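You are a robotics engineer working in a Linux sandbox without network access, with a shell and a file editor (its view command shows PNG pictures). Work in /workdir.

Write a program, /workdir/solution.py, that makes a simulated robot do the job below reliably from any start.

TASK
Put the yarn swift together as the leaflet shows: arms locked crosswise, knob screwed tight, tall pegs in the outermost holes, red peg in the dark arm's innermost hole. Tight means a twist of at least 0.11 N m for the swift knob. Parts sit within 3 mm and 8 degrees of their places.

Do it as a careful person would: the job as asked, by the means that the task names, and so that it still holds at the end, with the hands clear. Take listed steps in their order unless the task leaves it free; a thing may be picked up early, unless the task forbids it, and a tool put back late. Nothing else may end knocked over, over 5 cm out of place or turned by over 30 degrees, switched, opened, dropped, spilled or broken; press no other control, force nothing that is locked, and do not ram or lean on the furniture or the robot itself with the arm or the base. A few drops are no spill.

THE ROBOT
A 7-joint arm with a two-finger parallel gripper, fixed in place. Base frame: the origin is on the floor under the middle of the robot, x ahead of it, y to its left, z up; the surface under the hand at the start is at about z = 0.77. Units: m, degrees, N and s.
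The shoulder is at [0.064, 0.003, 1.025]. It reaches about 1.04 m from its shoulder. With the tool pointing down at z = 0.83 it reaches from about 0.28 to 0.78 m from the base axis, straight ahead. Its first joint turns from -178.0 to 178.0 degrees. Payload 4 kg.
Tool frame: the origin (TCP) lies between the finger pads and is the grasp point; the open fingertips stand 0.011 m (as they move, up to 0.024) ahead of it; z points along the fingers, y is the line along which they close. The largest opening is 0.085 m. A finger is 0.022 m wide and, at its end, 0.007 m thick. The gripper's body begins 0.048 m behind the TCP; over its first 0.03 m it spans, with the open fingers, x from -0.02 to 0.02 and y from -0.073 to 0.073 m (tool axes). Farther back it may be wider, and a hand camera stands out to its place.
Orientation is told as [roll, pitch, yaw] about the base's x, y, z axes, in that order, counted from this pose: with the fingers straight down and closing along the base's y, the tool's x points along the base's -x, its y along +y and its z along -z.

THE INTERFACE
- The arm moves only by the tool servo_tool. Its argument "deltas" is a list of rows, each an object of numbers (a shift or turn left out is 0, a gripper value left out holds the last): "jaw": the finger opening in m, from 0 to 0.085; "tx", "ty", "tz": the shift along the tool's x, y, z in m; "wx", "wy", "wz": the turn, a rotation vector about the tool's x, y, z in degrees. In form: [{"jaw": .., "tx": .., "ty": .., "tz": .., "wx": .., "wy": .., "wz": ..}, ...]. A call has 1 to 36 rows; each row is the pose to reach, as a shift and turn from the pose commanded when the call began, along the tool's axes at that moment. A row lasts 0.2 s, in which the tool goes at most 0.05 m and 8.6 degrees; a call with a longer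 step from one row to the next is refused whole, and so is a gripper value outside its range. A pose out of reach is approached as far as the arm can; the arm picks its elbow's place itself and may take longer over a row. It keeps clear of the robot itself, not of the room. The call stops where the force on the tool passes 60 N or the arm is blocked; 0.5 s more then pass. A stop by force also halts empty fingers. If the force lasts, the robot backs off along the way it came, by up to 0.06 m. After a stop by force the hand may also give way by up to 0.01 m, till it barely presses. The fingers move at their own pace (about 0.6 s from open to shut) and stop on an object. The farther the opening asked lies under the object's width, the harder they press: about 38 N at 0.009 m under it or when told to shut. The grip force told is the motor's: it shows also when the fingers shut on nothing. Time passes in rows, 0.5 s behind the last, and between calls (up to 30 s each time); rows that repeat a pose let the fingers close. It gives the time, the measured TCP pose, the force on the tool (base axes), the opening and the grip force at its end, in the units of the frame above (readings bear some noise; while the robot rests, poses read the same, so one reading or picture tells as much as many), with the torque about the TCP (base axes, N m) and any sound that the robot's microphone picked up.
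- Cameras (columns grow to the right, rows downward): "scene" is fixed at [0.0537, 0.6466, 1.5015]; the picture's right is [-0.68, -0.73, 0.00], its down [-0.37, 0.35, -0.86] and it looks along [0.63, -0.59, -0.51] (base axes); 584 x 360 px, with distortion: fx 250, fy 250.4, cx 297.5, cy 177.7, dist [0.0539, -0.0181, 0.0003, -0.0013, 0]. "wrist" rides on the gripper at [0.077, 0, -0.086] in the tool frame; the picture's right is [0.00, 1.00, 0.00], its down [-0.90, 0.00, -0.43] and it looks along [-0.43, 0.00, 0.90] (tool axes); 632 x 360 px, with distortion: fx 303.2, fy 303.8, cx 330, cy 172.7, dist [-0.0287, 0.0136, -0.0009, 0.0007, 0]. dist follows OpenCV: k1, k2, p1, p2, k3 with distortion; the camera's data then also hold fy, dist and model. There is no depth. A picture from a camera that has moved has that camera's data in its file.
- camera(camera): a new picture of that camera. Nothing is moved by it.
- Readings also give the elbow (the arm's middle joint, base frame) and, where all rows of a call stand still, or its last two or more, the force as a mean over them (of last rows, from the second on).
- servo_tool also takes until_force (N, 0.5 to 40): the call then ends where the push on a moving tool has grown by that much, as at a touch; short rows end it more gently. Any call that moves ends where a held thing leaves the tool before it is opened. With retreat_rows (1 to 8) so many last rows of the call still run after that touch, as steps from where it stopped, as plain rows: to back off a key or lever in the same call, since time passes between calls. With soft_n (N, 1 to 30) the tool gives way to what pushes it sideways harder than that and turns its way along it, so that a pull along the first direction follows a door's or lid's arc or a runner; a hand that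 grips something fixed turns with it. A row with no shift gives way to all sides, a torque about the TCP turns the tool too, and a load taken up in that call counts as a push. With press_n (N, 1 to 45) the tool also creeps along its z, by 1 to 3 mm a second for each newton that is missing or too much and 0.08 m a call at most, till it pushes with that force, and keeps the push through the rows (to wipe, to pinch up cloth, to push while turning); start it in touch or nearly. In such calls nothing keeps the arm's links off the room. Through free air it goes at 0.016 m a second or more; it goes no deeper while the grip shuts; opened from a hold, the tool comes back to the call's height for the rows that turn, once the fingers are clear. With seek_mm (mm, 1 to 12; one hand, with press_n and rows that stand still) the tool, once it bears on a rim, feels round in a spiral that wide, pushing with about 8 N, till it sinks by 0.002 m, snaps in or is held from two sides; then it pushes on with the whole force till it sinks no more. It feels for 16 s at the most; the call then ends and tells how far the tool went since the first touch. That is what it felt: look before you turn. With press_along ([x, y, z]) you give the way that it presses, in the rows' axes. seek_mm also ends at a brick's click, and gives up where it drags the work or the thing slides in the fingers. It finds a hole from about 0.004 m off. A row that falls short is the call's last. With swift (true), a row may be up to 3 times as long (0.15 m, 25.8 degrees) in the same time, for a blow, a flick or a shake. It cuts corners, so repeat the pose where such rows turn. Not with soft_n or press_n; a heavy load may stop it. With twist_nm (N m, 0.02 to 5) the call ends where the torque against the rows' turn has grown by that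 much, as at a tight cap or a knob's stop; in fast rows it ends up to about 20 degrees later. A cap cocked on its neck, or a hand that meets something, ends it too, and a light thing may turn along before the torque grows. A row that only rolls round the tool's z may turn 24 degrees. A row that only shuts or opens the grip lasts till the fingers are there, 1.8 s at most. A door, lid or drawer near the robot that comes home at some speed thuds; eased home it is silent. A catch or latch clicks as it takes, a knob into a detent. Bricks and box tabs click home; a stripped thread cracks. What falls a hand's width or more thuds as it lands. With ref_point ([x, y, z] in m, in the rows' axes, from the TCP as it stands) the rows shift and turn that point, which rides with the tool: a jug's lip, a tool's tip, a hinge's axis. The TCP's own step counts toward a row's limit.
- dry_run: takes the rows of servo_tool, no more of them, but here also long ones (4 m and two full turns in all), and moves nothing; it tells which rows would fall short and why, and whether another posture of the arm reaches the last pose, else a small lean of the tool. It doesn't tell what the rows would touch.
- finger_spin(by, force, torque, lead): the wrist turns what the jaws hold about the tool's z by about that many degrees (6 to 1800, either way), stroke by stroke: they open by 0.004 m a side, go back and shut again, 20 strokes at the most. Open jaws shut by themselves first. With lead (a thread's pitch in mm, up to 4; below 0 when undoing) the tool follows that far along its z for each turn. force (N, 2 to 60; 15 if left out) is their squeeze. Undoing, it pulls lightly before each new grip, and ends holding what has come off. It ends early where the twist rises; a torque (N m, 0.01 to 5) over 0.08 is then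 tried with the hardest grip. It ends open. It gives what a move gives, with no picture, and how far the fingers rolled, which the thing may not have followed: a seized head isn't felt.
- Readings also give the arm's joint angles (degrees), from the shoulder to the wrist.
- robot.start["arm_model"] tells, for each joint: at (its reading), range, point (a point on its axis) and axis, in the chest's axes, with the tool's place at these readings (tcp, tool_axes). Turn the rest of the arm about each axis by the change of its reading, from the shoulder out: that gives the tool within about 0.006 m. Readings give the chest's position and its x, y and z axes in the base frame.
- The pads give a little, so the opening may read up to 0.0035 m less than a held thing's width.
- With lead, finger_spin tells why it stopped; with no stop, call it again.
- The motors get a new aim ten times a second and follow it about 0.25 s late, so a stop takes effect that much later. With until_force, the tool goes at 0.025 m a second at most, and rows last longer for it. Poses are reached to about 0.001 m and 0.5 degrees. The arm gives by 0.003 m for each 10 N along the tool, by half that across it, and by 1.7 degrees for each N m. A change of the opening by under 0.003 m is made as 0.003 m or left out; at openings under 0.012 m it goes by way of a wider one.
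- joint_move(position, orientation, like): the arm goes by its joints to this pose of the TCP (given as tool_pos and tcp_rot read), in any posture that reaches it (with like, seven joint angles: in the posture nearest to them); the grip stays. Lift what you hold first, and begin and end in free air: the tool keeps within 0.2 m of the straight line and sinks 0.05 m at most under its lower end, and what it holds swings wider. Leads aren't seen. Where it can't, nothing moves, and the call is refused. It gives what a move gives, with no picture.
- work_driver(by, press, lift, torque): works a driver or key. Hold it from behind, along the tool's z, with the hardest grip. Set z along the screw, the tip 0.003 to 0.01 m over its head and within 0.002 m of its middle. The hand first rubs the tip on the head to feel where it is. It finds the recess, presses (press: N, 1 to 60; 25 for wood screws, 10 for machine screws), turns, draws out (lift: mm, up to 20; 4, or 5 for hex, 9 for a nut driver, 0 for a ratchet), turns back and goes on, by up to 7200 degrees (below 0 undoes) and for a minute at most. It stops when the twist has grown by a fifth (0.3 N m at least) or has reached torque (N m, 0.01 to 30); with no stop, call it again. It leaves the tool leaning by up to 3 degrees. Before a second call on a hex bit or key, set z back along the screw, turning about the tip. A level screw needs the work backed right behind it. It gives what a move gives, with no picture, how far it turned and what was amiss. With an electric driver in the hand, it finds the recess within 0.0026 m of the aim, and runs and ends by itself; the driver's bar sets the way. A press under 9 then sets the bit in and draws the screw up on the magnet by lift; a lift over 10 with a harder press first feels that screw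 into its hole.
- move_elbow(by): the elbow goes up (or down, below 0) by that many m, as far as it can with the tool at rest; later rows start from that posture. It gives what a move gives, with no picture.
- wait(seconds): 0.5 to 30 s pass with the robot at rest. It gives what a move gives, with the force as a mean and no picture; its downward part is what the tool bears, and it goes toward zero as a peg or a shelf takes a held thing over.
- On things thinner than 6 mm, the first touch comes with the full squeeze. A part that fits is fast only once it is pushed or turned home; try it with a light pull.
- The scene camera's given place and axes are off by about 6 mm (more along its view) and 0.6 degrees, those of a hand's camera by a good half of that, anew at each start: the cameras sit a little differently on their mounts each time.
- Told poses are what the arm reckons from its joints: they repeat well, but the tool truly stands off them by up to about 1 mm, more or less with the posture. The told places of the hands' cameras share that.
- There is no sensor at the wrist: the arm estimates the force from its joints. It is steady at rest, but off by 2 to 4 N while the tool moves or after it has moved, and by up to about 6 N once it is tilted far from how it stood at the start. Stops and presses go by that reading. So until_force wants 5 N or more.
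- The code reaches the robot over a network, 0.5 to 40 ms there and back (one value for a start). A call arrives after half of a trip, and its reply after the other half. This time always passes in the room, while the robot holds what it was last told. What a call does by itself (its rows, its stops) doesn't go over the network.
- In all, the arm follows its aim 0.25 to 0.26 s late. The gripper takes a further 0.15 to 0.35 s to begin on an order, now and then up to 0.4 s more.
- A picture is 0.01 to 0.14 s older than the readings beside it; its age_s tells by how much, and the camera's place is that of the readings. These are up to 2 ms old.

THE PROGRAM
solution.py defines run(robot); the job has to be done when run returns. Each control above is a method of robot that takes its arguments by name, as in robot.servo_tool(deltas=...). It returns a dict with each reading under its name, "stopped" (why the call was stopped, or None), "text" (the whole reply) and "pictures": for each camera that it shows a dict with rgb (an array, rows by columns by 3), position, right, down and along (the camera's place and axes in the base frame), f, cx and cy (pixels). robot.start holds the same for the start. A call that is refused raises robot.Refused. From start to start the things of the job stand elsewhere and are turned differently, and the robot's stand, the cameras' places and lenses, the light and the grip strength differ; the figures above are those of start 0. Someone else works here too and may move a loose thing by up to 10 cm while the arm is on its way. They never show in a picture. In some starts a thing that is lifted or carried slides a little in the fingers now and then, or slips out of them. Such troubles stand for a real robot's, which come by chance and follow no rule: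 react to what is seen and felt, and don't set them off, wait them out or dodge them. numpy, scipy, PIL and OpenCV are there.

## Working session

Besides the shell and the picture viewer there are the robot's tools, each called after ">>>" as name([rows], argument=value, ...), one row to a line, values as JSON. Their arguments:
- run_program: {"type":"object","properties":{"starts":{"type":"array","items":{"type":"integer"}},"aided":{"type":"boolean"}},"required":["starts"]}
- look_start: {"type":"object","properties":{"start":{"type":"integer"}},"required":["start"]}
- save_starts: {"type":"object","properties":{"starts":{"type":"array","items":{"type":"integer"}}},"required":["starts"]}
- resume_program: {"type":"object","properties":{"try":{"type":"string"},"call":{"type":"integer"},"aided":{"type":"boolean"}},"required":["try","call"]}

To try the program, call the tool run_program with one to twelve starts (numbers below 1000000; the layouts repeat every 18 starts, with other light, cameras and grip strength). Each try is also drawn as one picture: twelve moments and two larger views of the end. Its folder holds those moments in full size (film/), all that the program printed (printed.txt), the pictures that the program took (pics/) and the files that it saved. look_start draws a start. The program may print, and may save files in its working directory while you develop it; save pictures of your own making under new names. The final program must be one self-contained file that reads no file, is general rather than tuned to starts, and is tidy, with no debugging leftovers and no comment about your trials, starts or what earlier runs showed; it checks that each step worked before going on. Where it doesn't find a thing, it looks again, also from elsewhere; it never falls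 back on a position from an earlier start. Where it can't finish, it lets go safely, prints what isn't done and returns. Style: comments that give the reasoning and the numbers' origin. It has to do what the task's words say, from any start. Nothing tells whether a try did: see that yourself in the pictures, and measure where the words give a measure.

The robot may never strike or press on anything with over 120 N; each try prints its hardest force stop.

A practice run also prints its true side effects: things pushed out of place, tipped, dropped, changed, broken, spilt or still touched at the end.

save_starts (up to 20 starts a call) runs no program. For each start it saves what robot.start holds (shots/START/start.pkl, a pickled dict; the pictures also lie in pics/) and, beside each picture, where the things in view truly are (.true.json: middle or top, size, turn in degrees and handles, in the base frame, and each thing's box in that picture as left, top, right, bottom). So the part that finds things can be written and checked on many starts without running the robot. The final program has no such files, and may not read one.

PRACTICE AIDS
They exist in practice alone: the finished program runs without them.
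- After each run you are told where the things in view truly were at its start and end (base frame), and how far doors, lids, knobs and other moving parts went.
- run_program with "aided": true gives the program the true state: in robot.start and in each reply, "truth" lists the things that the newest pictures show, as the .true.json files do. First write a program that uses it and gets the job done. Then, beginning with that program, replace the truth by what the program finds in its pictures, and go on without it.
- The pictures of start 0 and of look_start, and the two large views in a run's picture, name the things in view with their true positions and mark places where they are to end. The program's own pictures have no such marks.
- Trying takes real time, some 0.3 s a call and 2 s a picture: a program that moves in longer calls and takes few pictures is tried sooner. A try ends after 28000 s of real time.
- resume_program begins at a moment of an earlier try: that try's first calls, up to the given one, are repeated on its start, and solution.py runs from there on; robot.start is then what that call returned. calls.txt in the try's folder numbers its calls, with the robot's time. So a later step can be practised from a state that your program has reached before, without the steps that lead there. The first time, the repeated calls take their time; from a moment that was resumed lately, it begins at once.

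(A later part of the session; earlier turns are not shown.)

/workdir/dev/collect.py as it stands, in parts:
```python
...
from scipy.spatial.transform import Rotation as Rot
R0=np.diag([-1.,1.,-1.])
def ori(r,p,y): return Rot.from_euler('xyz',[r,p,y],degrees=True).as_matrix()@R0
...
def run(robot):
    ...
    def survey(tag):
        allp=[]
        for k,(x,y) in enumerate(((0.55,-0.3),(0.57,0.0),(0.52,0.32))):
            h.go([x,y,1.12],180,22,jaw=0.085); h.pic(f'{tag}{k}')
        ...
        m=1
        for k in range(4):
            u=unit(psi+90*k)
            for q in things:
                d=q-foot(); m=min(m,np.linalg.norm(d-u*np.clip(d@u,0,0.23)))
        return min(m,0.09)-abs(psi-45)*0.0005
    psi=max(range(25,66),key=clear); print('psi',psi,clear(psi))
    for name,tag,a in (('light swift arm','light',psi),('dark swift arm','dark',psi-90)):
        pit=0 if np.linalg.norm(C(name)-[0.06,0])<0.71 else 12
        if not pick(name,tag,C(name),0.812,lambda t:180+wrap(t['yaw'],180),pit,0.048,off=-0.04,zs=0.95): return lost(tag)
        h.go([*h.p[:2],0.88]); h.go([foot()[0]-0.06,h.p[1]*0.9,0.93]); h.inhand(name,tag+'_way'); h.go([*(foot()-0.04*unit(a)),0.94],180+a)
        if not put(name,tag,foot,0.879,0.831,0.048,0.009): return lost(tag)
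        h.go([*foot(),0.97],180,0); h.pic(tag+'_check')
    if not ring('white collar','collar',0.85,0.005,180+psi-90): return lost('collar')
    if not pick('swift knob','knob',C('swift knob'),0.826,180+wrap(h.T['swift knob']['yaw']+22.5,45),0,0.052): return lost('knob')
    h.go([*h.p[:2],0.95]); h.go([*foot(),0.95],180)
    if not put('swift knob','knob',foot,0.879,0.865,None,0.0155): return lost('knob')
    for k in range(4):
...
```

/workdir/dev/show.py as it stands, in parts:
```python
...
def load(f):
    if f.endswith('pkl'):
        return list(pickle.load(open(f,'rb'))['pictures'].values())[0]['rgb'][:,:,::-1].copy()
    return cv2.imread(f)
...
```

```bash
cd /workdir; grep -hE "spin|MOVED|SOUND|STOP|re-aim|knob|^\{|collar ends" runs/010_start{2,3}/printed.txt | cut -c1-260
python3 - <<'E'
s=open('dev/collect.py').read()
s=s.replace("off=-0.04,zs=0.95","off=0.04,zs=0.93").replace("<0.71 else 12","<0.70 else 12")
s=s.replace("R0=np.diag","_log=open('log.txt','w')\n_p=print\ndef print(*a):\n    _p(*a,file=_log,flush=True)\n    if str(a[0]) in ('MOVED','DROP','LOST','SOUND'): _p(' '.join(map(str,a))[:200])\nR0=np.diag",1)
s=s.replace("for k,(x,y) in enumerate(((0.55,-0.3),(0.57,0.0),(0.52,0.32))):","for k,(x,y) in enumerate(((0.55,-0.3),(0.57,0.0),(0.52,0.32))):")
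open('dev/collect.py','w').write(s)
E
cp dev/collect.py solution.py
```

```text
{'swift foot': ([0.458, 0.096, 0.823], -178.0), 'yarn swift leaflet': ([0.821, 0.008, 0.903], -87.0), 'peg board': ([0.42, 0.334, 0.783], -87.0)}
STOP 86.3 [0.4769, 0.1309, 0.8588] [-0.4  0.4  1.7] [-0.2, -0.6, -118.9] F [1.9, 0.0, -0.3] 0.032 24.0 stopped in row 14: the force on the tool changed by as much as was asked; the commanded pose now lies on the row's line, as far along as the tool got []
collar ends {'name': 'white collar', 'centre': [0.458, 0.096, 0.855], 'size': [0.052, 0.049, 0.01], 'yaw': -58.0, 'tilt': 0, 'foot_top_z': [0.85, 0.86]}
  HAND knob_down 150.2 [-0.2 -0.1 15.7] tilt 0 yaw 112 w 0.052 0.0
  HAND knob_grip 151.9 [-0.3  0.2 14.8] tilt 0 yaw 112 w 0.0352 23.9
  HAND knob_lift 153.3 [-0.7  0.3 15. ] tilt 0 yaw 112 w 0.0352 24.0
  HAND knob_over 156.8 [-0.3  0.7 14.9] tilt 0 yaw 112 w 0.0352 24.1
  HAND knob_hover 158.1 [-0.5  0.6 15.1] tilt 0 yaw 112 w 0.0352 24.4
STOP 160.5 [0.4587, 0.0962, 0.8998] [ 0.2 -0.3  4.2] [-0.2, 0.0, 179.9] F [0.7, 0.4, 0.7] 0.0352 23.8 stopped in row 5: the force on the tool changed by as much as was asked; the commanded pose now lies on the row's line, as far along as the tool got []
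knob put 160.5 [0.4587, 0.0962, 0.8998] [0. 0. 0.] [-0.2, 0.0, 179.9] F [0.7, 0.4, 0.7] 0.0352 23.8 stopped in row 5: the force on the tool changed by as much as was asked; the commanded pose now lies on the row's line, as far along as the tool got []
  HAND knob_in 160.5 [-0.7  0.3 15.8] tilt 0 yaw 111 w 0.0352 23.8
spin 227.1 [0.4589, 0.0957, 0.8971] [0. 0. 0.] [0.3, -0.2, -29.9] F [1.2, -0.2, 0.3] 0.0515 0.0 None ['fingers rolled: 930.0', 'strokes: 6']
  HAND spin 227.1 [ 1.  -0.3 16.1] tilt 0 yaw 109 w 0.0515 0.0
spin 288.3 [0.4578, 0.0964, 0.8953] [0. 0. 0.] [-0.2, -0.1, -29.9] F [0.5, 0.1, -1.6] 0.0515 0.0 None ['fingers rolled: 720.0', 'strokes: 5']
  HAND spin 288.3 [-0.3 -0.2 16.3] tilt 0 yaw 108 w 0.0515 0.0
spin 342.6 [0.4585, 0.0965, 0.8945] [0. 0. 0.] [0.1, 0.1, 63.5] F [-0.6, 2.2, -0.4] 0.052 0.0 the twist at the wrist rose to the torque asked for ['fingers rolled: 501.0', 'strokes: 5']
  HAND spin 342.6 [ 0.6  0.2 17.5] tilt 0 yaw -130 w 0.052 0.0
{'swift foot': ([0.551, -0.002, 0.823], 28.0), 'peg board': ([0.528, 0.35, 0.783], -85.0)}
STOP 68.9 [0.6809, -0.3504, 0.8995] [-1.6  4.9 -0.5] [0.1, 0.2, 171.2] F [0.0, -0.6, -0.7] 0.0484 0.0 None ['out of reach, approached as far as the arm can: row 11 (row 11: joint 4 at its end (1 is at the shoulder); short by 0.005 m and 0.0 degrees)']
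collar ends {'name': 'white collar', 'centre': [0.551, -0.002, 0.855], 'size': [0.052, 0.049, 0.01], 'yaw': -40.0, 'tilt': 0, 'foot_top_z': [0.85, 0.86]}
  HAND knob_down 153.1 [-1.   0.1 14.6] tilt 0 yaw 112 w 0.0524 0.1
  HAND knob_grip 155.0 [-0.5 -1.1 13.8] tilt 0 yaw 112 w 0.0353 27.9
  HAND knob_lift 156.3 [-0.5 -1.1 14.2] tilt 0 yaw 112 w 0.0353 27.8
  HAND knob_over 160.4 [ 0.3 -1.  13.6] tilt 0 yaw 111 w 0.0353 27.9
  HAND knob_hover 161.7 [ 0.2 -1.3 14.5] tilt 0 yaw 112 w 0.0353 27.2
STOP 164.2 [0.5508, -0.0025, 0.8984] [0.  0.8 3.4] [0.0, 0.0, -179.8] F [0.5, 0.7, 1.4] 0.0353 27.7 stopped in row 5: the force on the tool changed by as much as was asked; the commanded pose now lies on the row's line, as far along as the tool got []
knob put 164.2 [0.5508, -0.0025, 0.8984] [0. 0. 0.] [0.0, 0.0, -179.8] F [0.5, 0.7, 1.4] 0.0353 27.7 stopped in row 5: the force on the tool changed by as much as was asked; the commanded pose now lies on the row's line, as far along as the tool got []
  HAND knob_in 164.2 [ 0.2 -0.5 14.4] tilt 0 yaw 111 w 0.0353 27.7
spin 229.7 [0.5504, -0.0025, 0.8958] [0. 0. 0.] [-0.3, 0.6, -29.9] F [0.4, -2.6, -0.6] 0.0517 0.0 None ['fingers rolled: 930.0', 'strokes: 6']
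  HAND spin 229.7 [-0.4  0.8 14.8] tilt 0 yaw 111 w 0.0517 0.0
spin 289.2 [0.5505, -0.0027, 0.895] [0. 0. 0.] [0.6, 0.2, -30.0] F [0.2, -1.7, 0.5] 0.0517 0.2 None ['fingers rolled: 720.0', 'strokes: 5']
  HAND spin 289.2 [-0.1  0.7 16. ] tilt 0 yaw 109 w 0.0517 0.2
spin 342.9 [0.5503, -0.0026, 0.8948] [0. 0. 0.] [-0.1, -1.0, 57.9] F [0.3, -3.3, 1.3] 0.0517 0.0 the twist at the wrist rose to the torque asked for ['fingers rolled: 502.0', 'strokes: 5']
  HAND spin 342.9 [-0.6 -0.2 17.8] tilt 0 yaw -126 w 0.0517 0.0
```

>>> run_program(starts=[0,1,4,5,6,7,8,9], aided=true)

```text
start 0: the program ran to its end; ended at 470 s after 258 calls; force stops 0; side effects: none; picture: runs/011_start0/film.png
truly, at the start (base frame, m): swift foot middle [0.438, -0.022, 0.823], turned -76.0 degrees; brass bearing disc middle [0.521, 0.398, 0.802], turned -85.0 degrees; light swift arm middle [0.672, -0.38, 0.799], turned -1.0 degrees; dark swift arm middle [0.674, -0.314, 0.799], turned -1.0 degrees; white collar middle [0.528, 0.31, 0.801], turned -85.0 degrees; tall swift peg middle [0.376, 0.417, 0.842], turned -85.0 degrees; tall swift peg middle [0.38, 0.368, 0.842], turned -85.0 degrees; tall swift peg middle [0.384, 0.318, 0.842], turned -85.0 degrees; tall swift peg middle [0.388, 0.268, 0.842], turned -85.0 degrees; short red peg middle [0.445, 0.408, 0.812], turned -85.0 degrees; swift knob middle [0.452, 0.328, 0.811], turned -85.0 degrees; yarn swift leaflet middle [0.839, -0.001, 0.903], turned -99.0 degrees; peg board middle [0.47, 0.35, 0.783], turned -85.0 degrees
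truly, at the end (base frame, m): swift foot middle [0.438, -0.021, 0.823], turned -78.0 degrees; light swift arm middle [0.438, -0.021, 0.841], turned 44.0 degrees; dark swift arm middle [0.438, -0.021, 0.841], turned -47.0 degrees; white collar middle [0.438, -0.021, 0.855], turned -41.0 degrees; tall swift peg middle [0.294, 0.131, 0.895], turned 0.0 degrees; tall swift peg middle [0.589, 0.125, 0.895], turned -132.0 degrees; tall swift peg middle [0.287, -0.167, 0.895], turned 0.0 degrees; tall swift peg middle [0.582, -0.174, 0.895], turned -165.0 degrees; short red peg middle [0.376, 0.044, 0.865], turned 0.0 degrees; swift knob middle [0.438, -0.021, 0.877], turned -69.0 degrees

start 1: the program ran to its end; ended at 463 s after 257 calls; force stops 0; side effects: none; picture: runs/011_start1/film.png
truly, at the start (base frame, m): swift foot middle [0.59, 0.051, 0.823], turned -88.0 degrees; brass bearing disc middle [0.635, 0.379, 0.802], turned -90.0 degrees; light swift arm middle [0.662, -0.372, 0.799], turned -18.0 degrees; dark swift arm middle [0.682, -0.309, 0.799], turned -18.0 degrees; white collar middle [0.635, 0.291, 0.801], turned -90.0 degrees; tall swift peg middle [0.492, 0.41, 0.842], turned -90.0 degrees; tall swift peg middle [0.492, 0.36, 0.842], turned -90.0 degrees; tall swift peg middle [0.492, 0.31, 0.842], turned -90.0 degrees; tall swift peg middle [0.492, 0.26, 0.842], turned -90.0 degrees; short red peg middle [0.56, 0.395, 0.812], turned -90.0 degrees; swift knob middle [0.56, 0.315, 0.811], turned -90.0 degrees; peg board middle [0.58, 0.335, 0.783], turned -90.0 degrees
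truly, at the end (base frame, m): swift foot middle [0.59, 0.051, 0.823], turned -95.0 degrees; light swift arm middle [0.589, 0.051, 0.841], turned 44.0 degrees; dark swift arm middle [0.589, 0.051, 0.841], turned -47.0 degrees; white collar middle [0.59, 0.051, 0.855], turned -53.0 degrees; tall swift peg middle [0.446, 0.203, 0.895], turned -1.0 degrees; tall swift peg middle [0.74, 0.196, 0.895], turned -129.0 degrees; tall swift peg middle [0.438, -0.095, 0.895], turned 13.0 degrees; tall swift peg middle [0.733, -0.103, 0.895], turned -167.0 degrees; short red peg middle [0.527, 0.117, 0.865], turned 0.0 degrees; swift knob middle [0.59, 0.051, 0.877], turned -74.0 degrees; peg board middle [0.58, 0.335, 0.783], turned -90.0 degrees; yarn swift leaflet middle [0.958, 0.011, 0.903], turned -93.0 degrees

start 4: the program ran to its end; ended at 64 s after 40 calls; force stops 0; side effects: none; picture: runs/011_start4/film.png
truly, at the start (base frame, m): swift foot middle [0.639, 0.046, 0.823], turned -161.0 degrees; brass bearing disc middle [0.635, 0.329, 0.802], turned -90.0 degrees; light swift arm middle [0.637, -0.398, 0.799], turned -5.0 degrees; dark swift arm middle [0.644, -0.333, 0.799], turned -5.0 degrees; white collar middle [0.635, 0.241, 0.801], turned -90.0 degrees; tall swift peg middle [0.492, 0.36, 0.842], turned -90.0 degrees; tall swift peg middle [0.492, 0.31, 0.842], turned -90.0 degrees; tall swift peg middle [0.492, 0.26, 0.842], turned -90.0 degrees; tall swift peg middle [0.492, 0.21, 0.842], turned -90.0 degrees; short red peg middle [0.56, 0.345, 0.812], turned -90.0 degrees; swift knob middle [0.56, 0.265, 0.811], turned -90.0 degrees; peg board middle [0.58, 0.285, 0.783], turned -90.0 degrees
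truly, at the end (base frame, m): swift foot middle [0.639, 0.046, 0.823], turned -161.0 degrees; brass bearing disc middle [0.612, 0.338, 0.802], turned -89.0 degrees; light swift arm middle [0.637, -0.398, 0.799], turned -5.0 degrees; dark swift arm middle [0.644, -0.333, 0.799], turned -5.0 degrees; white collar middle [0.635, 0.241, 0.801], turned -90.0 degrees; tall swift peg middle [0.492, 0.36, 0.842], turned -90.0 degrees; tall swift peg middle [0.492, 0.31, 0.842], turned -90.0 degrees; tall swift peg middle [0.492, 0.26, 0.842], turned -90.0 degrees; tall swift peg middle [0.492, 0.21, 0.842], turned -90.0 degrees; short red peg middle [0.56, 0.345, 0.812], turned -90.0 degrees; swift knob middle [0.56, 0.265, 0.811], turned -90.0 degrees; peg board middle [0.58, 0.285, 0.783], turned -90.0 degrees
DROP disc

start 5: the program ran to its end; ended at 473 s after 257 calls; force stops 0; side effects: none; picture: runs/011_start5/film.png
truly, at the start (base frame, m): swift foot middle [0.644, 0.081, 0.823], turned -144.0 degrees; brass bearing disc middle [0.625, 0.45, 0.802], turned -84.0 degrees; light swift arm middle [0.743, -0.328, 0.799], turned 14.0 degrees; dark swift arm middle [0.727, -0.264, 0.799], turned 14.0 degrees; white collar middle [0.635, 0.363, 0.801], turned -84.0 degrees; tall swift peg middle [0.48, 0.465, 0.842], turned -84.0 degrees; tall swift peg middle [0.485, 0.415, 0.842], turned -84.0 degrees; tall swift peg middle [0.491, 0.365, 0.842], turned -84.0 degrees; tall swift peg middle [0.497, 0.316, 0.842], turned -84.0 degrees; short red peg middle [0.549, 0.457, 0.812], turned -84.0 degrees; swift knob middle [0.558, 0.378, 0.811], turned -84.0 degrees; peg board middle [0.576, 0.4, 0.783], turned -84.0 degrees
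truly, at the end (base frame, m): swift foot middle [0.644, 0.082, 0.823], turned -145.0 degrees; light swift arm middle [0.644, 0.082, 0.841], turned 49.0 degrees; dark swift arm middle [0.644, 0.082, 0.841], turned -41.0 degrees; white collar middle [0.643, 0.082, 0.855], turned -48.0 degrees; tall swift peg middle [0.485, 0.22, 0.895], turned 1.0 degrees; tall swift peg middle [0.782, 0.24, 0.895], turned -126.0 degrees; tall swift peg middle [0.506, -0.077, 0.895], turned 0.0 degrees; tall swift peg middle [0.802, -0.056, 0.895], turned -163.0 degrees; short red peg middle [0.576, 0.141, 0.865], turned 0.0 degrees; swift knob middle [0.644, 0.082, 0.877], turned -68.0 degrees; yarn swift leaflet middle [0.967, 0.058, 0.903], turned -95.0 degrees

start 6: the program ran to its end; ended at 459 s after 257 calls; force stops 0; side effects: none; picture: runs/011_start6/film.png
truly, at the start (base frame, m): swift foot middle [0.533, 0.096, 0.823], turned -21.0 degrees; brass bearing disc middle [0.584, 0.372, 0.802], turned -91.0 degrees; light swift arm middle [0.599, -0.386, 0.799], turned -7.0 degrees; dark swift arm middle [0.607, -0.32, 0.799], turned -7.0 degrees; white collar middle [0.584, 0.284, 0.801], turned -91.0 degrees; tall swift peg middle [0.442, 0.404, 0.842], turned -91.0 degrees; tall swift peg middle [0.441, 0.354, 0.842], turned -91.0 degrees; tall swift peg middle [0.441, 0.304, 0.842], turned -91.0 degrees; tall swift peg middle [0.44, 0.254, 0.842], turned -91.0 degrees; short red peg middle [0.509, 0.389, 0.812], turned -91.0 degrees; swift knob middle [0.509, 0.309, 0.811], turned -91.0 degrees; peg board middle [0.529, 0.329, 0.783], turned -91.0 degrees; checked napkin middle [0.819, 0.365, 0.807], its own corners [[0.9, 0.27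, 0.783], [0.746, 0.405, 0.775], [0.858, 0.447, 0.775], [0.88, 0.422, 0.775]], 23% lying open
truly, at the end (base frame, m): swift foot middle [0.533, 0.096, 0.823], turned -24.0 degrees; light swift arm middle [0.533, 0.097, 0.841], turned 50.0 degrees; dark swift arm middle [0.533, 0.096, 0.841], turned -40.0 degrees; white collar middle [0.533, 0.096, 0.855], turned -56.0 degrees; tall swift peg middle [0.373, 0.231, 0.895], turned 11.0 degrees; tall swift peg middle [0.668, 0.257, 0.895], turned -122.0 degrees; tall swift peg middle [0.398, -0.064, 0.895], turned 0.0 degrees; tall swift peg middle [0.678, -0.048, 0.778], turned -45.0 degrees; short red peg middle [0.465, 0.154, 0.865], turned 1.0 degrees; swift knob middle [0.533, 0.096, 0.877], turned -113.0 degrees; peg board middle [0.53, 0.329, 0.783], turned -90.0 degrees
SOUND 361.9 [0.6963, -0.0371, 0.9358] [ 0.1 -0.1 -0.9] [0.1, -18.4, 31.7] F [0.1, -1.3, 2.0] 0.0365 0.0 None ['heard: thud']

start 7: the program ran to its end; ended at 462 s after 257 calls; force stops 0; side effects: sw peg2 does not stay where it was left; sw peg3 does not stay where it was left; picture: runs/011_start7/film.png
truly, at the start (base frame, m): swift foot middle [0.506, 0.003, 0.823], turned -23.0 degrees; brass bearing disc middle [0.529, 0.378, 0.802], turned -81.0 degrees; light swift arm middle [0.579, -0.393, 0.799], turned 7.0 degrees; dark swift arm middle [0.571, -0.328, 0.799], turned 7.0 degrees; white collar middle [0.543, 0.291, 0.801], turned -81.0 degrees; tall swift peg middle [0.383, 0.387, 0.842], turned -81.0 degrees; tall swift peg middle [0.391, 0.338, 0.842], turned -81.0 degrees; tall swift peg middle [0.398, 0.288, 0.842], turned -81.0 degrees; tall swift peg middle [0.406, 0.239, 0.842],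 turned -81.0 degrees; short red peg middle [0.453, 0.382, 0.812], turned -81.0 degrees; swift knob middle [0.465, 0.303, 0.811], turned -81.0 degrees; peg board middle [0.482, 0.326, 0.783], turned -81.0 degrees
truly, at the end (base frame, m): swift foot middle [0.505, 0.004, 0.823], turned -26.0 degrees; light swift arm middle [0.505, 0.003, 0.841], turned 70.0 degrees; dark swift arm middle [0.505, 0.003, 0.841], turned -21.0 degrees; white collar middle [0.506, 0.004, 0.855], turned -12.0 degrees; tall swift peg middle [0.311, 0.079, 0.896], turned 129.0 degrees; tall swift peg middle [0.573, 0.203, 0.896], turned -5.0 degrees; tall swift peg middle [0.434, -0.195, 0.896], turned 159.0 degrees; tall swift peg middle [0.702, -0.07, 0.896], turned -129.0 degrees; short red peg middle [0.347, -0.136, 0.778], turned -122.0 degrees; swift knob middle [0.505, 0.004, 0.877], turned -68.0 degrees

start 8: the program ran to its end; ended at 462 s after 257 calls; force stops 0; side effects: none; picture: runs/011_start8/film.png
truly, at the start (base frame, m): swift foot middle [0.494, -0.032, 0.823], turned -128.0 degrees; brass bearing disc middle [0.522, 0.37, 0.802], turned -83.0 degrees; light swift arm middle [0.591, -0.385, 0.799], turned 6.0 degrees; dark swift arm middle [0.584, -0.319, 0.799], turned 6.0 degrees; white collar middle [0.533, 0.283, 0.801], turned -83.0 degrees; tall swift peg middle [0.377, 0.384, 0.842], turned -83.0 degrees; tall swift peg middle [0.383, 0.334, 0.842], turned -83.0 degrees; tall swift peg middle [0.389, 0.284, 0.842], turned -83.0 degrees; tall swift peg middle [0.395, 0.235, 0.842], turned -83.0 degrees; short red peg middle [0.446, 0.377, 0.812], turned -83.0 degrees; swift knob middle [0.456, 0.298, 0.811], turned -83.0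 degrees; peg board middle [0.473, 0.32, 0.783], turned -83.0 degrees; yarn swift leaflet middle [0.841, 0.001, 0.903], turned -98.0 degrees
truly, at the end (base frame, m): swift foot middle [0.454, -0.082, 0.823], turned -131.0 degrees; brass bearing disc middle [0.454, -0.082, 0.826], turned -86.0 degrees; light swift arm middle [0.454, -0.081, 0.841], turned 42.0 degrees; dark swift arm middle [0.454, -0.081, 0.841], turned -48.0 degrees; white collar middle [0.454, -0.082, 0.855], turned -40.0 degrees; tall swift peg middle [0.313, 0.074, 0.895], turned -3.0 degrees; tall swift peg middle [0.61, 0.058, 0.895], turned -139.0 degrees; tall swift peg middle [0.297, -0.221, 0.895], turned 0.0 degrees; tall swift peg middle [0.595, -0.237, 0.895], turned -168.0 degrees; short red peg middle [0.393, -0.015, 0.865], turned 0.0 degrees; swift knob middle [0.454, -0.082, 0.877], turned -70.0 degrees
MOVED cal1 21.3 swift foot [0.494, -0.032, 0.823] -128.0 [0.464, -0.071, 0.823] -128.0 0
MOVED cal2 25.0 swift foot [0.464, -0.071, 0.823] -128.0 [0.454, -0.082, 0.823] -128.0 0

start 9: the program ran to its end; ended at 471 s after 259 calls; force stops 0; side effects: none; picture: runs/011_start9/film.png
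truly, at the start (base frame, m): swift foot middle [0.44, 0.033, 0.823], turned -51.0 degrees; brass bearing disc middle [0.485, 0.429, 0.802], turned -90.0 degrees; light swift arm middle [0.611, -0.317, 0.799], turned 4.0 degrees; dark swift arm middle [0.606, -0.251, 0.799], turned 4.0 degrees; white collar middle [0.485, 0.341, 0.801], turned -90.0 degrees; tall swift peg middle [0.342, 0.46, 0.842], turned -90.0 degrees; tall swift peg middle [0.342, 0.41, 0.842], turned -90.0 degrees; tall swift peg middle [0.342, 0.36, 0.842], turned -90.0 degrees; tall swift peg middle [0.342, 0.31, 0.842], turned -90.0 degrees; short red peg middle [0.41, 0.445, 0.812], turned -90.0 degrees; swift knob middle [0.41, 0.365, 0.811], turned -90.0 degrees; yarn swift leaflet middle [0.803, 0.059, 0.903], turned -80.0 degrees; peg board middle [0.43, 0.385, 0.783], turned -90.0 degrees
truly, at the end (base frame, m): swift foot middle [0.44, 0.034, 0.823], turned -58.0 degrees; light swift arm middle [0.44, 0.034, 0.841], turned 40.0 degrees; dark swift arm middle [0.44, 0.034, 0.841], turned -49.0 degrees; white collar middle [0.44, 0.034, 0.855], turned -44.0 degrees; tall swift peg middle [0.302, 0.192, 0.895], turned -9.0 degrees; tall swift peg middle [0.6, 0.17, 0.895], turned -127.0 degrees; tall swift peg middle [0.28, -0.102, 0.895], turned 1.0 degrees; tall swift peg middle [0.578, -0.124, 0.895], turned -175.0 degrees; short red peg middle [0.38, 0.102, 0.865], turned -1.0 degrees; swift knob middle [0.44, 0.034, 0.877], turned -72.0 degrees; yarn swift leaflet middle [0.803, 0.059, 0.903], turned -80.0 degrees
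```

```bash
cd /workdir
grep -E "disc|MOVED|SOUND|STOP" runs/011_start4/log.txt | cut -c1-200 | head -8; echo; grep -E "HAND" runs/011_start6/log.txt | grep -vE "_down|_in " | cut -c8-90 | head -42;  grep -E "peg0|SOUND|STOP" runs/011_start6/log.txt | cut -c1-220 | tail -9
```

```text
  HAND disc_down 44.6 [-23.5  20.2  22.2] tilt 0 yaw 91 w 0.0686 1.6
  HAND disc_grip 46.5 [-23.4  -8.8  29.4] tilt 0 yaw 91 w 0.0 19.9
STOP 47.5 [0.6353, 0.3289, 0.8517] [-0.2 -0.2 -4.4] [-0.4, 0.1, 179.8] F [1.1, -1.7, -0.9] 0.0 24.2 stopped in row 3: the held thing left the tool; the commanded pose is now the measured one []
  HAND disc_lift 47.5 [-23.4  -8.7  49.7] tilt 0 yaw 91 w 0.0 24.2
DROP disc
[('swift foot', [0.639, 0.046, 0.823], -161.0, 0), ('brass bearing disc', [0.612, 0.338, 0.802], -89.0, 0), ('light swift arm', [0.637, -0.398, 0.799], -5.0, 0), ('dark swift arm', [0.644, -0.333, 0.7

disc_grip 46.6 [-0.3 -0.6 17.5] tilt 0 yaw 89 w 0.052 40.6
disc_lift 47.9 [ 0.4 -0.1 17.6] tilt 0 yaw 89 w 0.052 40.3
disc_over 51.8 [ 0.2 -0.1 17.6] tilt 0 yaw 89 w 0.052 40.4
disc_hover 53.1 [-0.  -0.1 17.5] tilt 0 yaw 89 w 0.052 40.9
light_grip 71.2 [39.   0.4 13.1] tilt 0 yaw -180 w 0.032 41.2
light_lift 72.5 [38.3  0.2 13.4] tilt 0 yaw -180 w 0.032 40.6
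light_way 75.0 [38.8 -0.3 12.9] tilt 0 yaw -180 w 0.032 41.2
light_over 78.1 [38.6 -0.2 13.5] tilt 0 yaw -180 w 0.032 40.4
light_hover 79.2 [38.5 -0.4 13.3] tilt 0 yaw -180 w 0.032 40.7
dark_grip 97.8 [39.9  0.  13.2] tilt 0 yaw -180 w 0.032 40.5
dark_lift 99.1 [39.7 -0.1 13.4] tilt 0 yaw -180 w 0.032 40.4
dark_way 101.5 [39.5  0.6 13.8] tilt 0 yaw -180 w 0.032 40.4
dark_over 104.7 [40.4  0.1 13.8] tilt 0 yaw -180 w 0.032 41.5
dark_hover 105.8 [40.1 -0.1 13.6] tilt 0 yaw -180 w 0.032 40.9
collar_grip 124.6 [ 0.3  0.1 18.7] tilt 0 yaw 127 w 0.052 40.9
collar_lift 125.9 [-0.4  0.3 18.7] tilt 0 yaw 127 w 0.052 40.6
collar_over 129.1 [-0.2 -0.2 18.7] tilt 0 yaw 126 w 0.052 40.6
collar_hover 130.4 [ 0.4 -0.4 18.8] tilt 0 yaw 126 w 0.052 41.1
knob_grip 146.5 [-0.5 -0.1 15.7] tilt 0 yaw 68 w 0.0355 40.8
knob_lift 147.8 [-0.4 -0.1 15.1] tilt 0 yaw 68 w 0.0355 41.1
knob_over 151.2 [-0.5 -0.2 15.8] tilt 0 yaw 68 w 0.0355 40.6
knob_hover 152.4 [-0.4 -0.5 15.6] tilt 0 yaw 68 w 0.0355 41.3
spin 220.0 [-0.6  0.  16.8] tilt 0 yaw 70 w 0.0515 0.1
spin 280.8 [-1.  0. 18.] tilt 0 yaw 72 w 0.0515 0.1
spin 334.6 [ 0.4 -0.5 18.8] tilt 0 yaw -162 w 0.0515 0.1
peg0_grip 350.8 [10.1 -0.  31.5] tilt 0 yaw -179 w 0.016 40.3
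peg0_lift 352.1 [ 9.3  0.1 31.9] tilt 0 yaw -180 w 0.016 41.0
peg0_over 356.6 [ 9.6 -0.2 31.6] tilt 0 yaw -180 w 0.016 40.6
peg0_hover 357.8 [10.   0.4 32. ] tilt 0 yaw -180 w 0.016 41.0
peg1_grip 374.4 [10.1  0.3 30.9] tilt 0 yaw -179 w 0.016 41.4
peg1_lift 375.7 [ 9.9 -0.2 31.9] tilt 0 yaw -179 w 0.016 41.0
peg1_over 380.4 [ 9.8  0.3 31.5] tilt 0 yaw -179 w 0.016 40.5
peg1_hover 381.5 [ 9.7  0.5 32.3] tilt 0 yaw -179 w 0.016 40.1
peg2_grip 397.6 [10.6 -0.  31.5] tilt 0 yaw -179 w 0.016 40.9
peg2_lift 398.9 [10.1  0.1 31.8] tilt 0 yaw -179 w 0.016 40.9
peg2_over 402.6 [10.  -0.7 31.4] tilt 0 yaw -180 w 0.016 41.3
peg2_hover 403.7 [10.3 -0.2 31.3] tilt 0 yaw -180 w 0.016 41.1
peg3_grip 419.3 [ 9.7  0.2 32.2] tilt 0 yaw -179 w 0.016 40.6
peg3_lift 420.6 [10.2 -0.7 32.5] tilt 0 yaw -179 w 0.016 40.9
peg3_over 425.2 [ 9.5  0.4 33. ] tilt 0 yaw -179 w 0.016 40.3
peg3_hover 426.3 [ 9.7  0.2 33.4] tilt 0 yaw -180 w 0.016 41.0
red_grip 442.3 [ 0.1  0.3 23.1] tilt 0 yaw -179 w 0.016 40.8
  HAND peg0_grip 350.8 [10.1 -0.  31.5] tilt 0 yaw -179 w 0.016 40.3
  HAND peg0_lift 352.1 [ 9.3  0.1 31.9] tilt 0 yaw -180 w 0.016 41.0
  HAND peg0_over 356.6 [ 9.6 -0.2 31.6] tilt 0 yaw -180 w 0.016 40.6
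  HAND peg0_hover 357.8 [10.   0.4 32. ] tilt 0 yaw -180 w 0.016 41.0
STOP 360.6 [0.6962, -0.037, 0.9367] [ 0.2 -0.2  8.2] [0.1, -18.4, 31.7] F [-0.7, -1.3, 4.5] 0.016 40.8 stopped in row 7: the force on the tool changed by as much as was asked; the commanded pose now lies on the row's lin
peg0 put 360.6 [0.6962, -0.037, 0.9367] [0. 0. 0.] [0.1, -18.4, 31.7] F [-0.7, -1.3, 4.5] 0.016 40.8 stopped in row 7: the force on the tool changed by as much as was asked; the commanded pose now lies on the row's line,
  HAND peg0_in 360.6 [10.  -0.5 32.2] tilt 0 yaw -180 w 0.016 40.8
SOUND 361.9 [0.6963, -0.0371, 0.9358] [ 0.1 -0.1 -0.9] [0.1, -18.4, 31.7] F [0.1, -1.3, 2.0] 0.0365 0.0 None ['heard: thud']
peg0 ends {'name': 'tall swift peg', 'centre': [0.678, -0.048, 0.778], 'size': [0.016, 0.016, 0.125], 'yaw': -45.0, 'tilt': 90, 'foot_top_z': [0.77, 0.786]}
```

```bash
cd /workdir; grep -E "peg|red|SOUND|STOP|MOVED" runs/011_start7/log.txt | grep -vE "_down|_lift|put"| cut -c1-150 | tail -32; python3 - <<'E'
import re,glob,numpy as np
for f in sorted(glob.glob('runs/011*/log.txt'))+sorted(glob.glob('runs/010*/printed.txt')):
    g={}
    for l in open(f):
        m=re.match(r'\s+HAND (\w+?)_(\w+) [\d.]+ \[(.*?)\] tilt (\S+) yaw (\S+) w (\S+) (\S+)',l)
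        if m: g.setdefault(m[1],{})[m[2]]=(np.array(m[3].split(),float),m[4],m[7])
    out=[]
    for k,v in g.items():
        if 'grip' in v and 'hover' in v:
            d=v['hover'][0]-v['grip'][0]
            if np.linalg.norm(d)>2.0 or int(v['hover'][1])>1: out.append((k,d.round(1).tolist(),v['hover'][1]))
    print(f,g['disc']['grip'][2],out, [l.strip()[:170] for l in open(f) if l.startswith('{')][:1])
E
```

```text
{'swift foot': ([0.506, 0.003, 0.823], -23.0), 'yarn swift leaflet': ([0.889, 0.003, 0.903], -92.0), 'peg board': ([0.482, 0.326, 0.783], -81.0)}
STOP 156.7 [0.506, 0.0032, 0.8995] [ 0.1 -0.1  4.4] [-0.1, -0.1, 179.9] F [-1.1, -0.1, 2.4] 0.0352 30.7 stopped in row 5: the force on the tool change
  HAND peg0_grip 353.0 [10.2  0.1 31.2] tilt 0 yaw -180 w 0.0161 31.1
  HAND peg0_over 359.2 [10.7  0.6 31.4] tilt 0 yaw 179 w 0.0161 31.3
  HAND peg0_hover 360.3 [11.   0.7 31.3] tilt 0 yaw 179 w 0.0161 31.1
  HAND peg0_in 363.1 [10.8  0.  31.9] tilt 0 yaw 179 w 0.0161 30.9
peg0 ends {'name': 'tall swift peg', 'centre': [0.649, -0.15, 0.895], 'size': [0.016, 0.016, 0.125], 'yaw': -160.0, 'tilt': 0, 'foot_top_z': [0.833, 0
  HAND peg1_grip 378.1 [10.1  0.7 31.1] tilt 0 yaw -180 w 0.0161 31.1
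  HAND peg1_over 384.1 [10.  -0.3 32. ] tilt 0 yaw -180 w 0.0161 30.9
  HAND peg1_hover 385.2 [ 9.8 -0.1 31.2] tilt 0 yaw -180 w 0.0161 31.0
  HAND peg1_in 388.0 [ 9.5 -0.1 31.2] tilt 0 yaw -180 w 0.0161 30.9
peg1 ends {'name': 'tall swift peg', 'centre': [0.351, -0.139, 0.895], 'size': [0.016, 0.016, 0.125], 'yaw': 0.0, 'tilt': 0, 'foot_top_z': [0.833, 0.9
  HAND peg2_grip 401.3 [10.1  1.  31.6] tilt 0 yaw -180 w 0.0161 30.3
  HAND peg2_over 406.7 [10.5  0.6 32. ] tilt 1 yaw 179 w 0.0161 31.0
  HAND peg2_hover 407.8 [11.   0.2 31.9] tilt 1 yaw 179 w 0.0161 30.6
  HAND peg2_in 410.7 [10.4  1.  31.9] tilt 1 yaw 179 w 0.0161 31.3
peg2 ends {'name': 'tall swift peg', 'centre': [0.658, 0.148, 0.895], 'size': [0.016, 0.016, 0.125], 'yaw': -132.0, 'tilt': 0, 'foot_top_z': [0.833, 0
  HAND peg3_grip 423.7 [10.3  0.2 31.6] tilt 0 yaw 179 w 0.0161 30.6
  HAND peg3_over 429.3 [10.4 -0.  32.1] tilt 0 yaw 158 w 0.0156 31.1
  HAND peg3_hover 430.4 [ 9.8 -0.5 31.6] tilt 0 yaw 158 w 0.0156 31.3
STOP 433.2 [0.3603, 0.1555, 0.9362] [0.7 1.  8.1] [0.3, -17.9, 179.9] F [0.9, 0.7, 2.6] 0.0156 30.7 stopped in row 7: the force on the tool changed by
  HAND peg3_in 433.2 [ 9.9  0.3 31.7] tilt 0 yaw 158 w 0.0156 30.7
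peg3 ends {'name': 'tall swift peg', 'centre': [0.352, 0.153, 0.897], 'size': [0.016, 0.016, 0.125], 'yaw': 56.0, 'tilt': 5, 'foot_top_z': [0.834, 0.9
  HAND red_grip 446.1 [ 0.1  0.2 23.1] tilt 0 yaw -180 w 0.0161 30.7
  HAND red_over 451.9 [-0.8 -0.3 23.4] tilt 0 yaw 179 w 0.0161 30.7
  HAND red_hover 453.6 [-0.9  0.3 22.9] tilt 0 yaw 179 w 0.0161 30.6
STOP 455.9 [0.4265, 0.0479, 0.903] [-0.7 -0.  15.1] [-0.1, 0.1, 180.0] F [-0.6, 0.9, 3.1] 0.0161 30.4 stopped in row 4: the force on the tool changed 
  HAND red_in 455.9 [-0.5 -0.1 23. ] tilt 0 yaw 179 w 0.0161 30.4
red ends {'name': 'short red peg', 'centre': [0.349, -0.134, 0.778], 'size': [0.016, 0.016, 0.065], 'yaw': -122.0, 'tilt': 90, 'foot_top_z': [0.77, 0.
runs/011_start0/log.txt 37.5 [] ["{'swift foot': ([0.438, -0.022, 0.823], -76.0), 'yarn swift leaflet': ([0.839, -0.001, 0.903], -99.0), 'peg board': ([0.47, 0.35, 0.783], -85.0)}"]
runs/011_start1/log.txt 37.1 [('peg1', [1.3, -1.5, 0.7], '0')] ["{'swift foot': ([0.59, 0.051, 0.823], -88.0), 'peg board': ([0.58, 0.335, 0.783], -90.0)}"]
runs/011_start4/log.txt 19.9 [] ["{'swift foot': ([0.639, 0.046, 0.823], -161.0), 'peg board': ([0.58, 0.285, 0.783], -90.0)}"]
runs/011_start5/log.txt 32.2 [('dark', [-1.7, -0.1, 9.1], '6')] ["{'swift foot': ([0.644, 0.081, 0.823], -144.0), 'peg board': ([0.576, 0.4, 0.783], -84.0)}"]
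runs/011_start6/log.txt 40.6 [] ["{'swift foot': ([0.533, 0.096, 0.823], -21.0), 'yarn swift leaflet': ([0.933, 0.017, 0.903], -87.0), 'peg board': ([0.529, 0.329, 0.783], -91.0)}"]
runs/011_start7/log.txt 30.8 [] ["{'swift foot': ([0.506, 0.003, 0.823], -23.0), 'yarn swift leaflet': ([0.889, 0.003, 0.903], -92.0), 'peg board': ([0.482, 0.326, 0.783], -81.0)}"]
runs/011_start8/log.txt 26.5 [] ["{'swift foot': ([0.494, -0.032, 0.823], -128.0), 'yarn swift leaflet': ([0.841, 0.001, 0.903], -98.0), 'peg board': ([0.473, 0.32, 0.783], -83.0)}"]
runs/011_start9/log.txt 35.3 [] ["{'swift foot': ([0.44, 0.033, 0.823], -51.0), 'yarn swift leaflet': ([0.803, 0.059, 0.903], -80.0), 'peg board': ([0.43, 0.385, 0.783], -90.0)}"]
runs/010_start1/printed.txt 36.8 [] ["{'swift foot': ([0.59, 0.051, 0.823], -88.0), 'peg board': ([0.58, 0.335, 0.783], -90.0)}"]
runs/010_start2/printed.txt 23.7 [('light', [0.5, -0.3, 4.5], '4')] ["{'swift foot': ([0.458, 0.096, 0.823], -178.0), 'yarn swift leaflet': ([0.821, 0.008, 0.903], -87.0), 'peg board': ([0.42, 0.334, 0.783], -87.0)}"]
runs/010_start3/printed.txt 27.6 [] ["{'swift foot': ([0.551, -0.002, 0.823], 28.0), 'peg board': ([0.528, 0.35, 0.783], -85.0)}"]
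```

```bash
cd /workdir; grep -E "HAND (dark|light)" runs/011_start5/log.txt | cut -c8-90; grep -E "HAND (dark|light)" runs/010_start2/printed.txt | cut -c8-90; python3 - <<'E'
import pickle,glob
for f in sorted(glob.glob('runs/011_start4/*disc*.pkl'))+sorted(glob.glob('runs/011_start8/*cal*.pkl')):
    r=pickle.load(open(f,'rb')); tr=r['truth']; tr=tr['things'] if isinstance(tr,dict) else tr
    print(f[-18:],r['time'],r['tool_pos'],[(t['centre'],t['tilt']) for t in tr if t['name']==('brass bearing disc' if 'disc' in f else 'swift foot')])
E
python3 dev/show.py runs/011_start4/*disc_{near,down,grip}.pkl runs/011_start6/*peg0_{hover,in,done}.pkl -c 3 -s 1
```

```text
light_down 72.7 [36.3  0.4 20.7] tilt 0 yaw -180 w 0.0481 0.0
light_grip 74.5 [36.   0.7 21.1] tilt 0 yaw -180 w 0.032 32.0
light_lift 75.8 [35.6  0.  21.5] tilt 0 yaw -180 w 0.032 31.9
light_way 78.4 [35.7 -0.1 21.2] tilt 0 yaw -180 w 0.032 32.1
light_over 81.5 [36.3  0.1 21.1] tilt 0 yaw -180 w 0.032 31.8
light_hover 82.6 [36.   0.7 21.6] tilt 0 yaw -180 w 0.032 32.2
light_in 86.7 [35.7  0.7 21.3] tilt 0 yaw -180 w 0.032 31.6
dark_down 100.1 [36.1  0.1 20.4] tilt 0 yaw -180 w 0.0484 0.0
dark_grip 101.8 [35.7  0.2 21.3] tilt 0 yaw -180 w 0.032 32.4
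dark_lift 103.2 [35.7  0.7 20.6] tilt 0 yaw -180 w 0.032 31.8
dark_way 105.6 [36.2 -0.4 21.3] tilt 0 yaw -180 w 0.032 31.8
dark_over 108.5 [35.   0.3 30.2] tilt 6 yaw -180 w 0.032 31.5
dark_hover 109.7 [34.   0.1 30.4] tilt 6 yaw -180 w 0.032 31.3
dark_in 113.3 [34.7  0.  30. ] tilt 5 yaw -180 w 0.032 31.1
light_down 70.8 [-39.8  -0.2  12.6] tilt 0 yaw -180 w 0.0483 0.0
light_grip 72.2 [-40.1   0.3  12.5] tilt 0 yaw -180 w 0.032 23.8
light_lift 73.5 [-39.7   0.7  12.2] tilt 0 yaw -180 w 0.032 24.2
light_way 76.6 [-39.5   0.   12.8] tilt 0 yaw -180 w 0.032 24.2
light_over 80.0 [-40.1   0.6  16.9] tilt 4 yaw -180 w 0.032 24.2
light_hover 81.7 [-39.6  -0.   17. ] tilt 4 yaw -180 w 0.032 23.9
light_in 86.3 [-39.5   0.4  17.2] tilt 2 yaw 180 w 0.032 24.0
dark_down 100.2 [-40.6  -0.6  13.7] tilt 0 yaw -180 w 0.0483 0.0
dark_grip 101.9 [-40.8  -0.1  14. ] tilt 0 yaw -180 w 0.032 23.9
dark_lift 103.3 [-40.8   0.1  13.6] tilt 0 yaw -180 w 0.032 23.9
dark_way 106.4 [-40.5   0.1  13.7] tilt 0 yaw -180 w 0.032 23.5
dark_over 109.5 [-40.3   0.9  13.8] tilt 0 yaw -180 w 0.032 24.3
dark_hover 111.3 [-40.6   1.   14.2] tilt 0 yaw -180 w 0.032 24.0
dark_in 115.4 [-40.    0.5  13.7] tilt 0 yaw -180 w 0.032 24.1
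/008_disc_look.pkl 40.0 [0.6348, 0.3291, 0.9898] [([0.635, 0.329, 0.802], 0)]
/009_disc_near.pkl 41.5 [0.6349, 0.3293, 0.8792] [([0.635, 0.329, 0.802], 0)]
/010_disc_down.pkl 44.6 [0.6356, 0.3294, 0.824] [([0.612, 0.309, 0.802], 0)]
/011_disc_grip.pkl 46.5 [0.6381, 0.3298, 0.8315] [([0.615, 0.339, 0.802], 0)]
/012_disc_lift.pkl 47.5 [0.6353, 0.3289, 0.8517] [([0.612, 0.338, 0.802], 0)]
tart8/003_cal0.pkl 20.0 [0.4947, -0.0325, 1.0001] [([0.494, -0.032, 0.823], 0)]
tart8/004_cal1.pkl 21.3 [0.4952, -0.0316, 0.9198] [([0.464, -0.071, 0.823], 0)]
tart8/005_cal2.pkl 25.0 [0.4948, -0.0319, 0.9198] [([0.454, -0.082, 0.823], 0)]
tart8/006_cal3.pkl 32.3 [0.4941, -0.0323, 0.9201] [([0.454, -0.082, 0.823], 0)]
tart8/007_cal4.pkl 36.0 [0.4945, -0.0317, 0.931] [([0.454, -0.082, 0.823], 0)]
```

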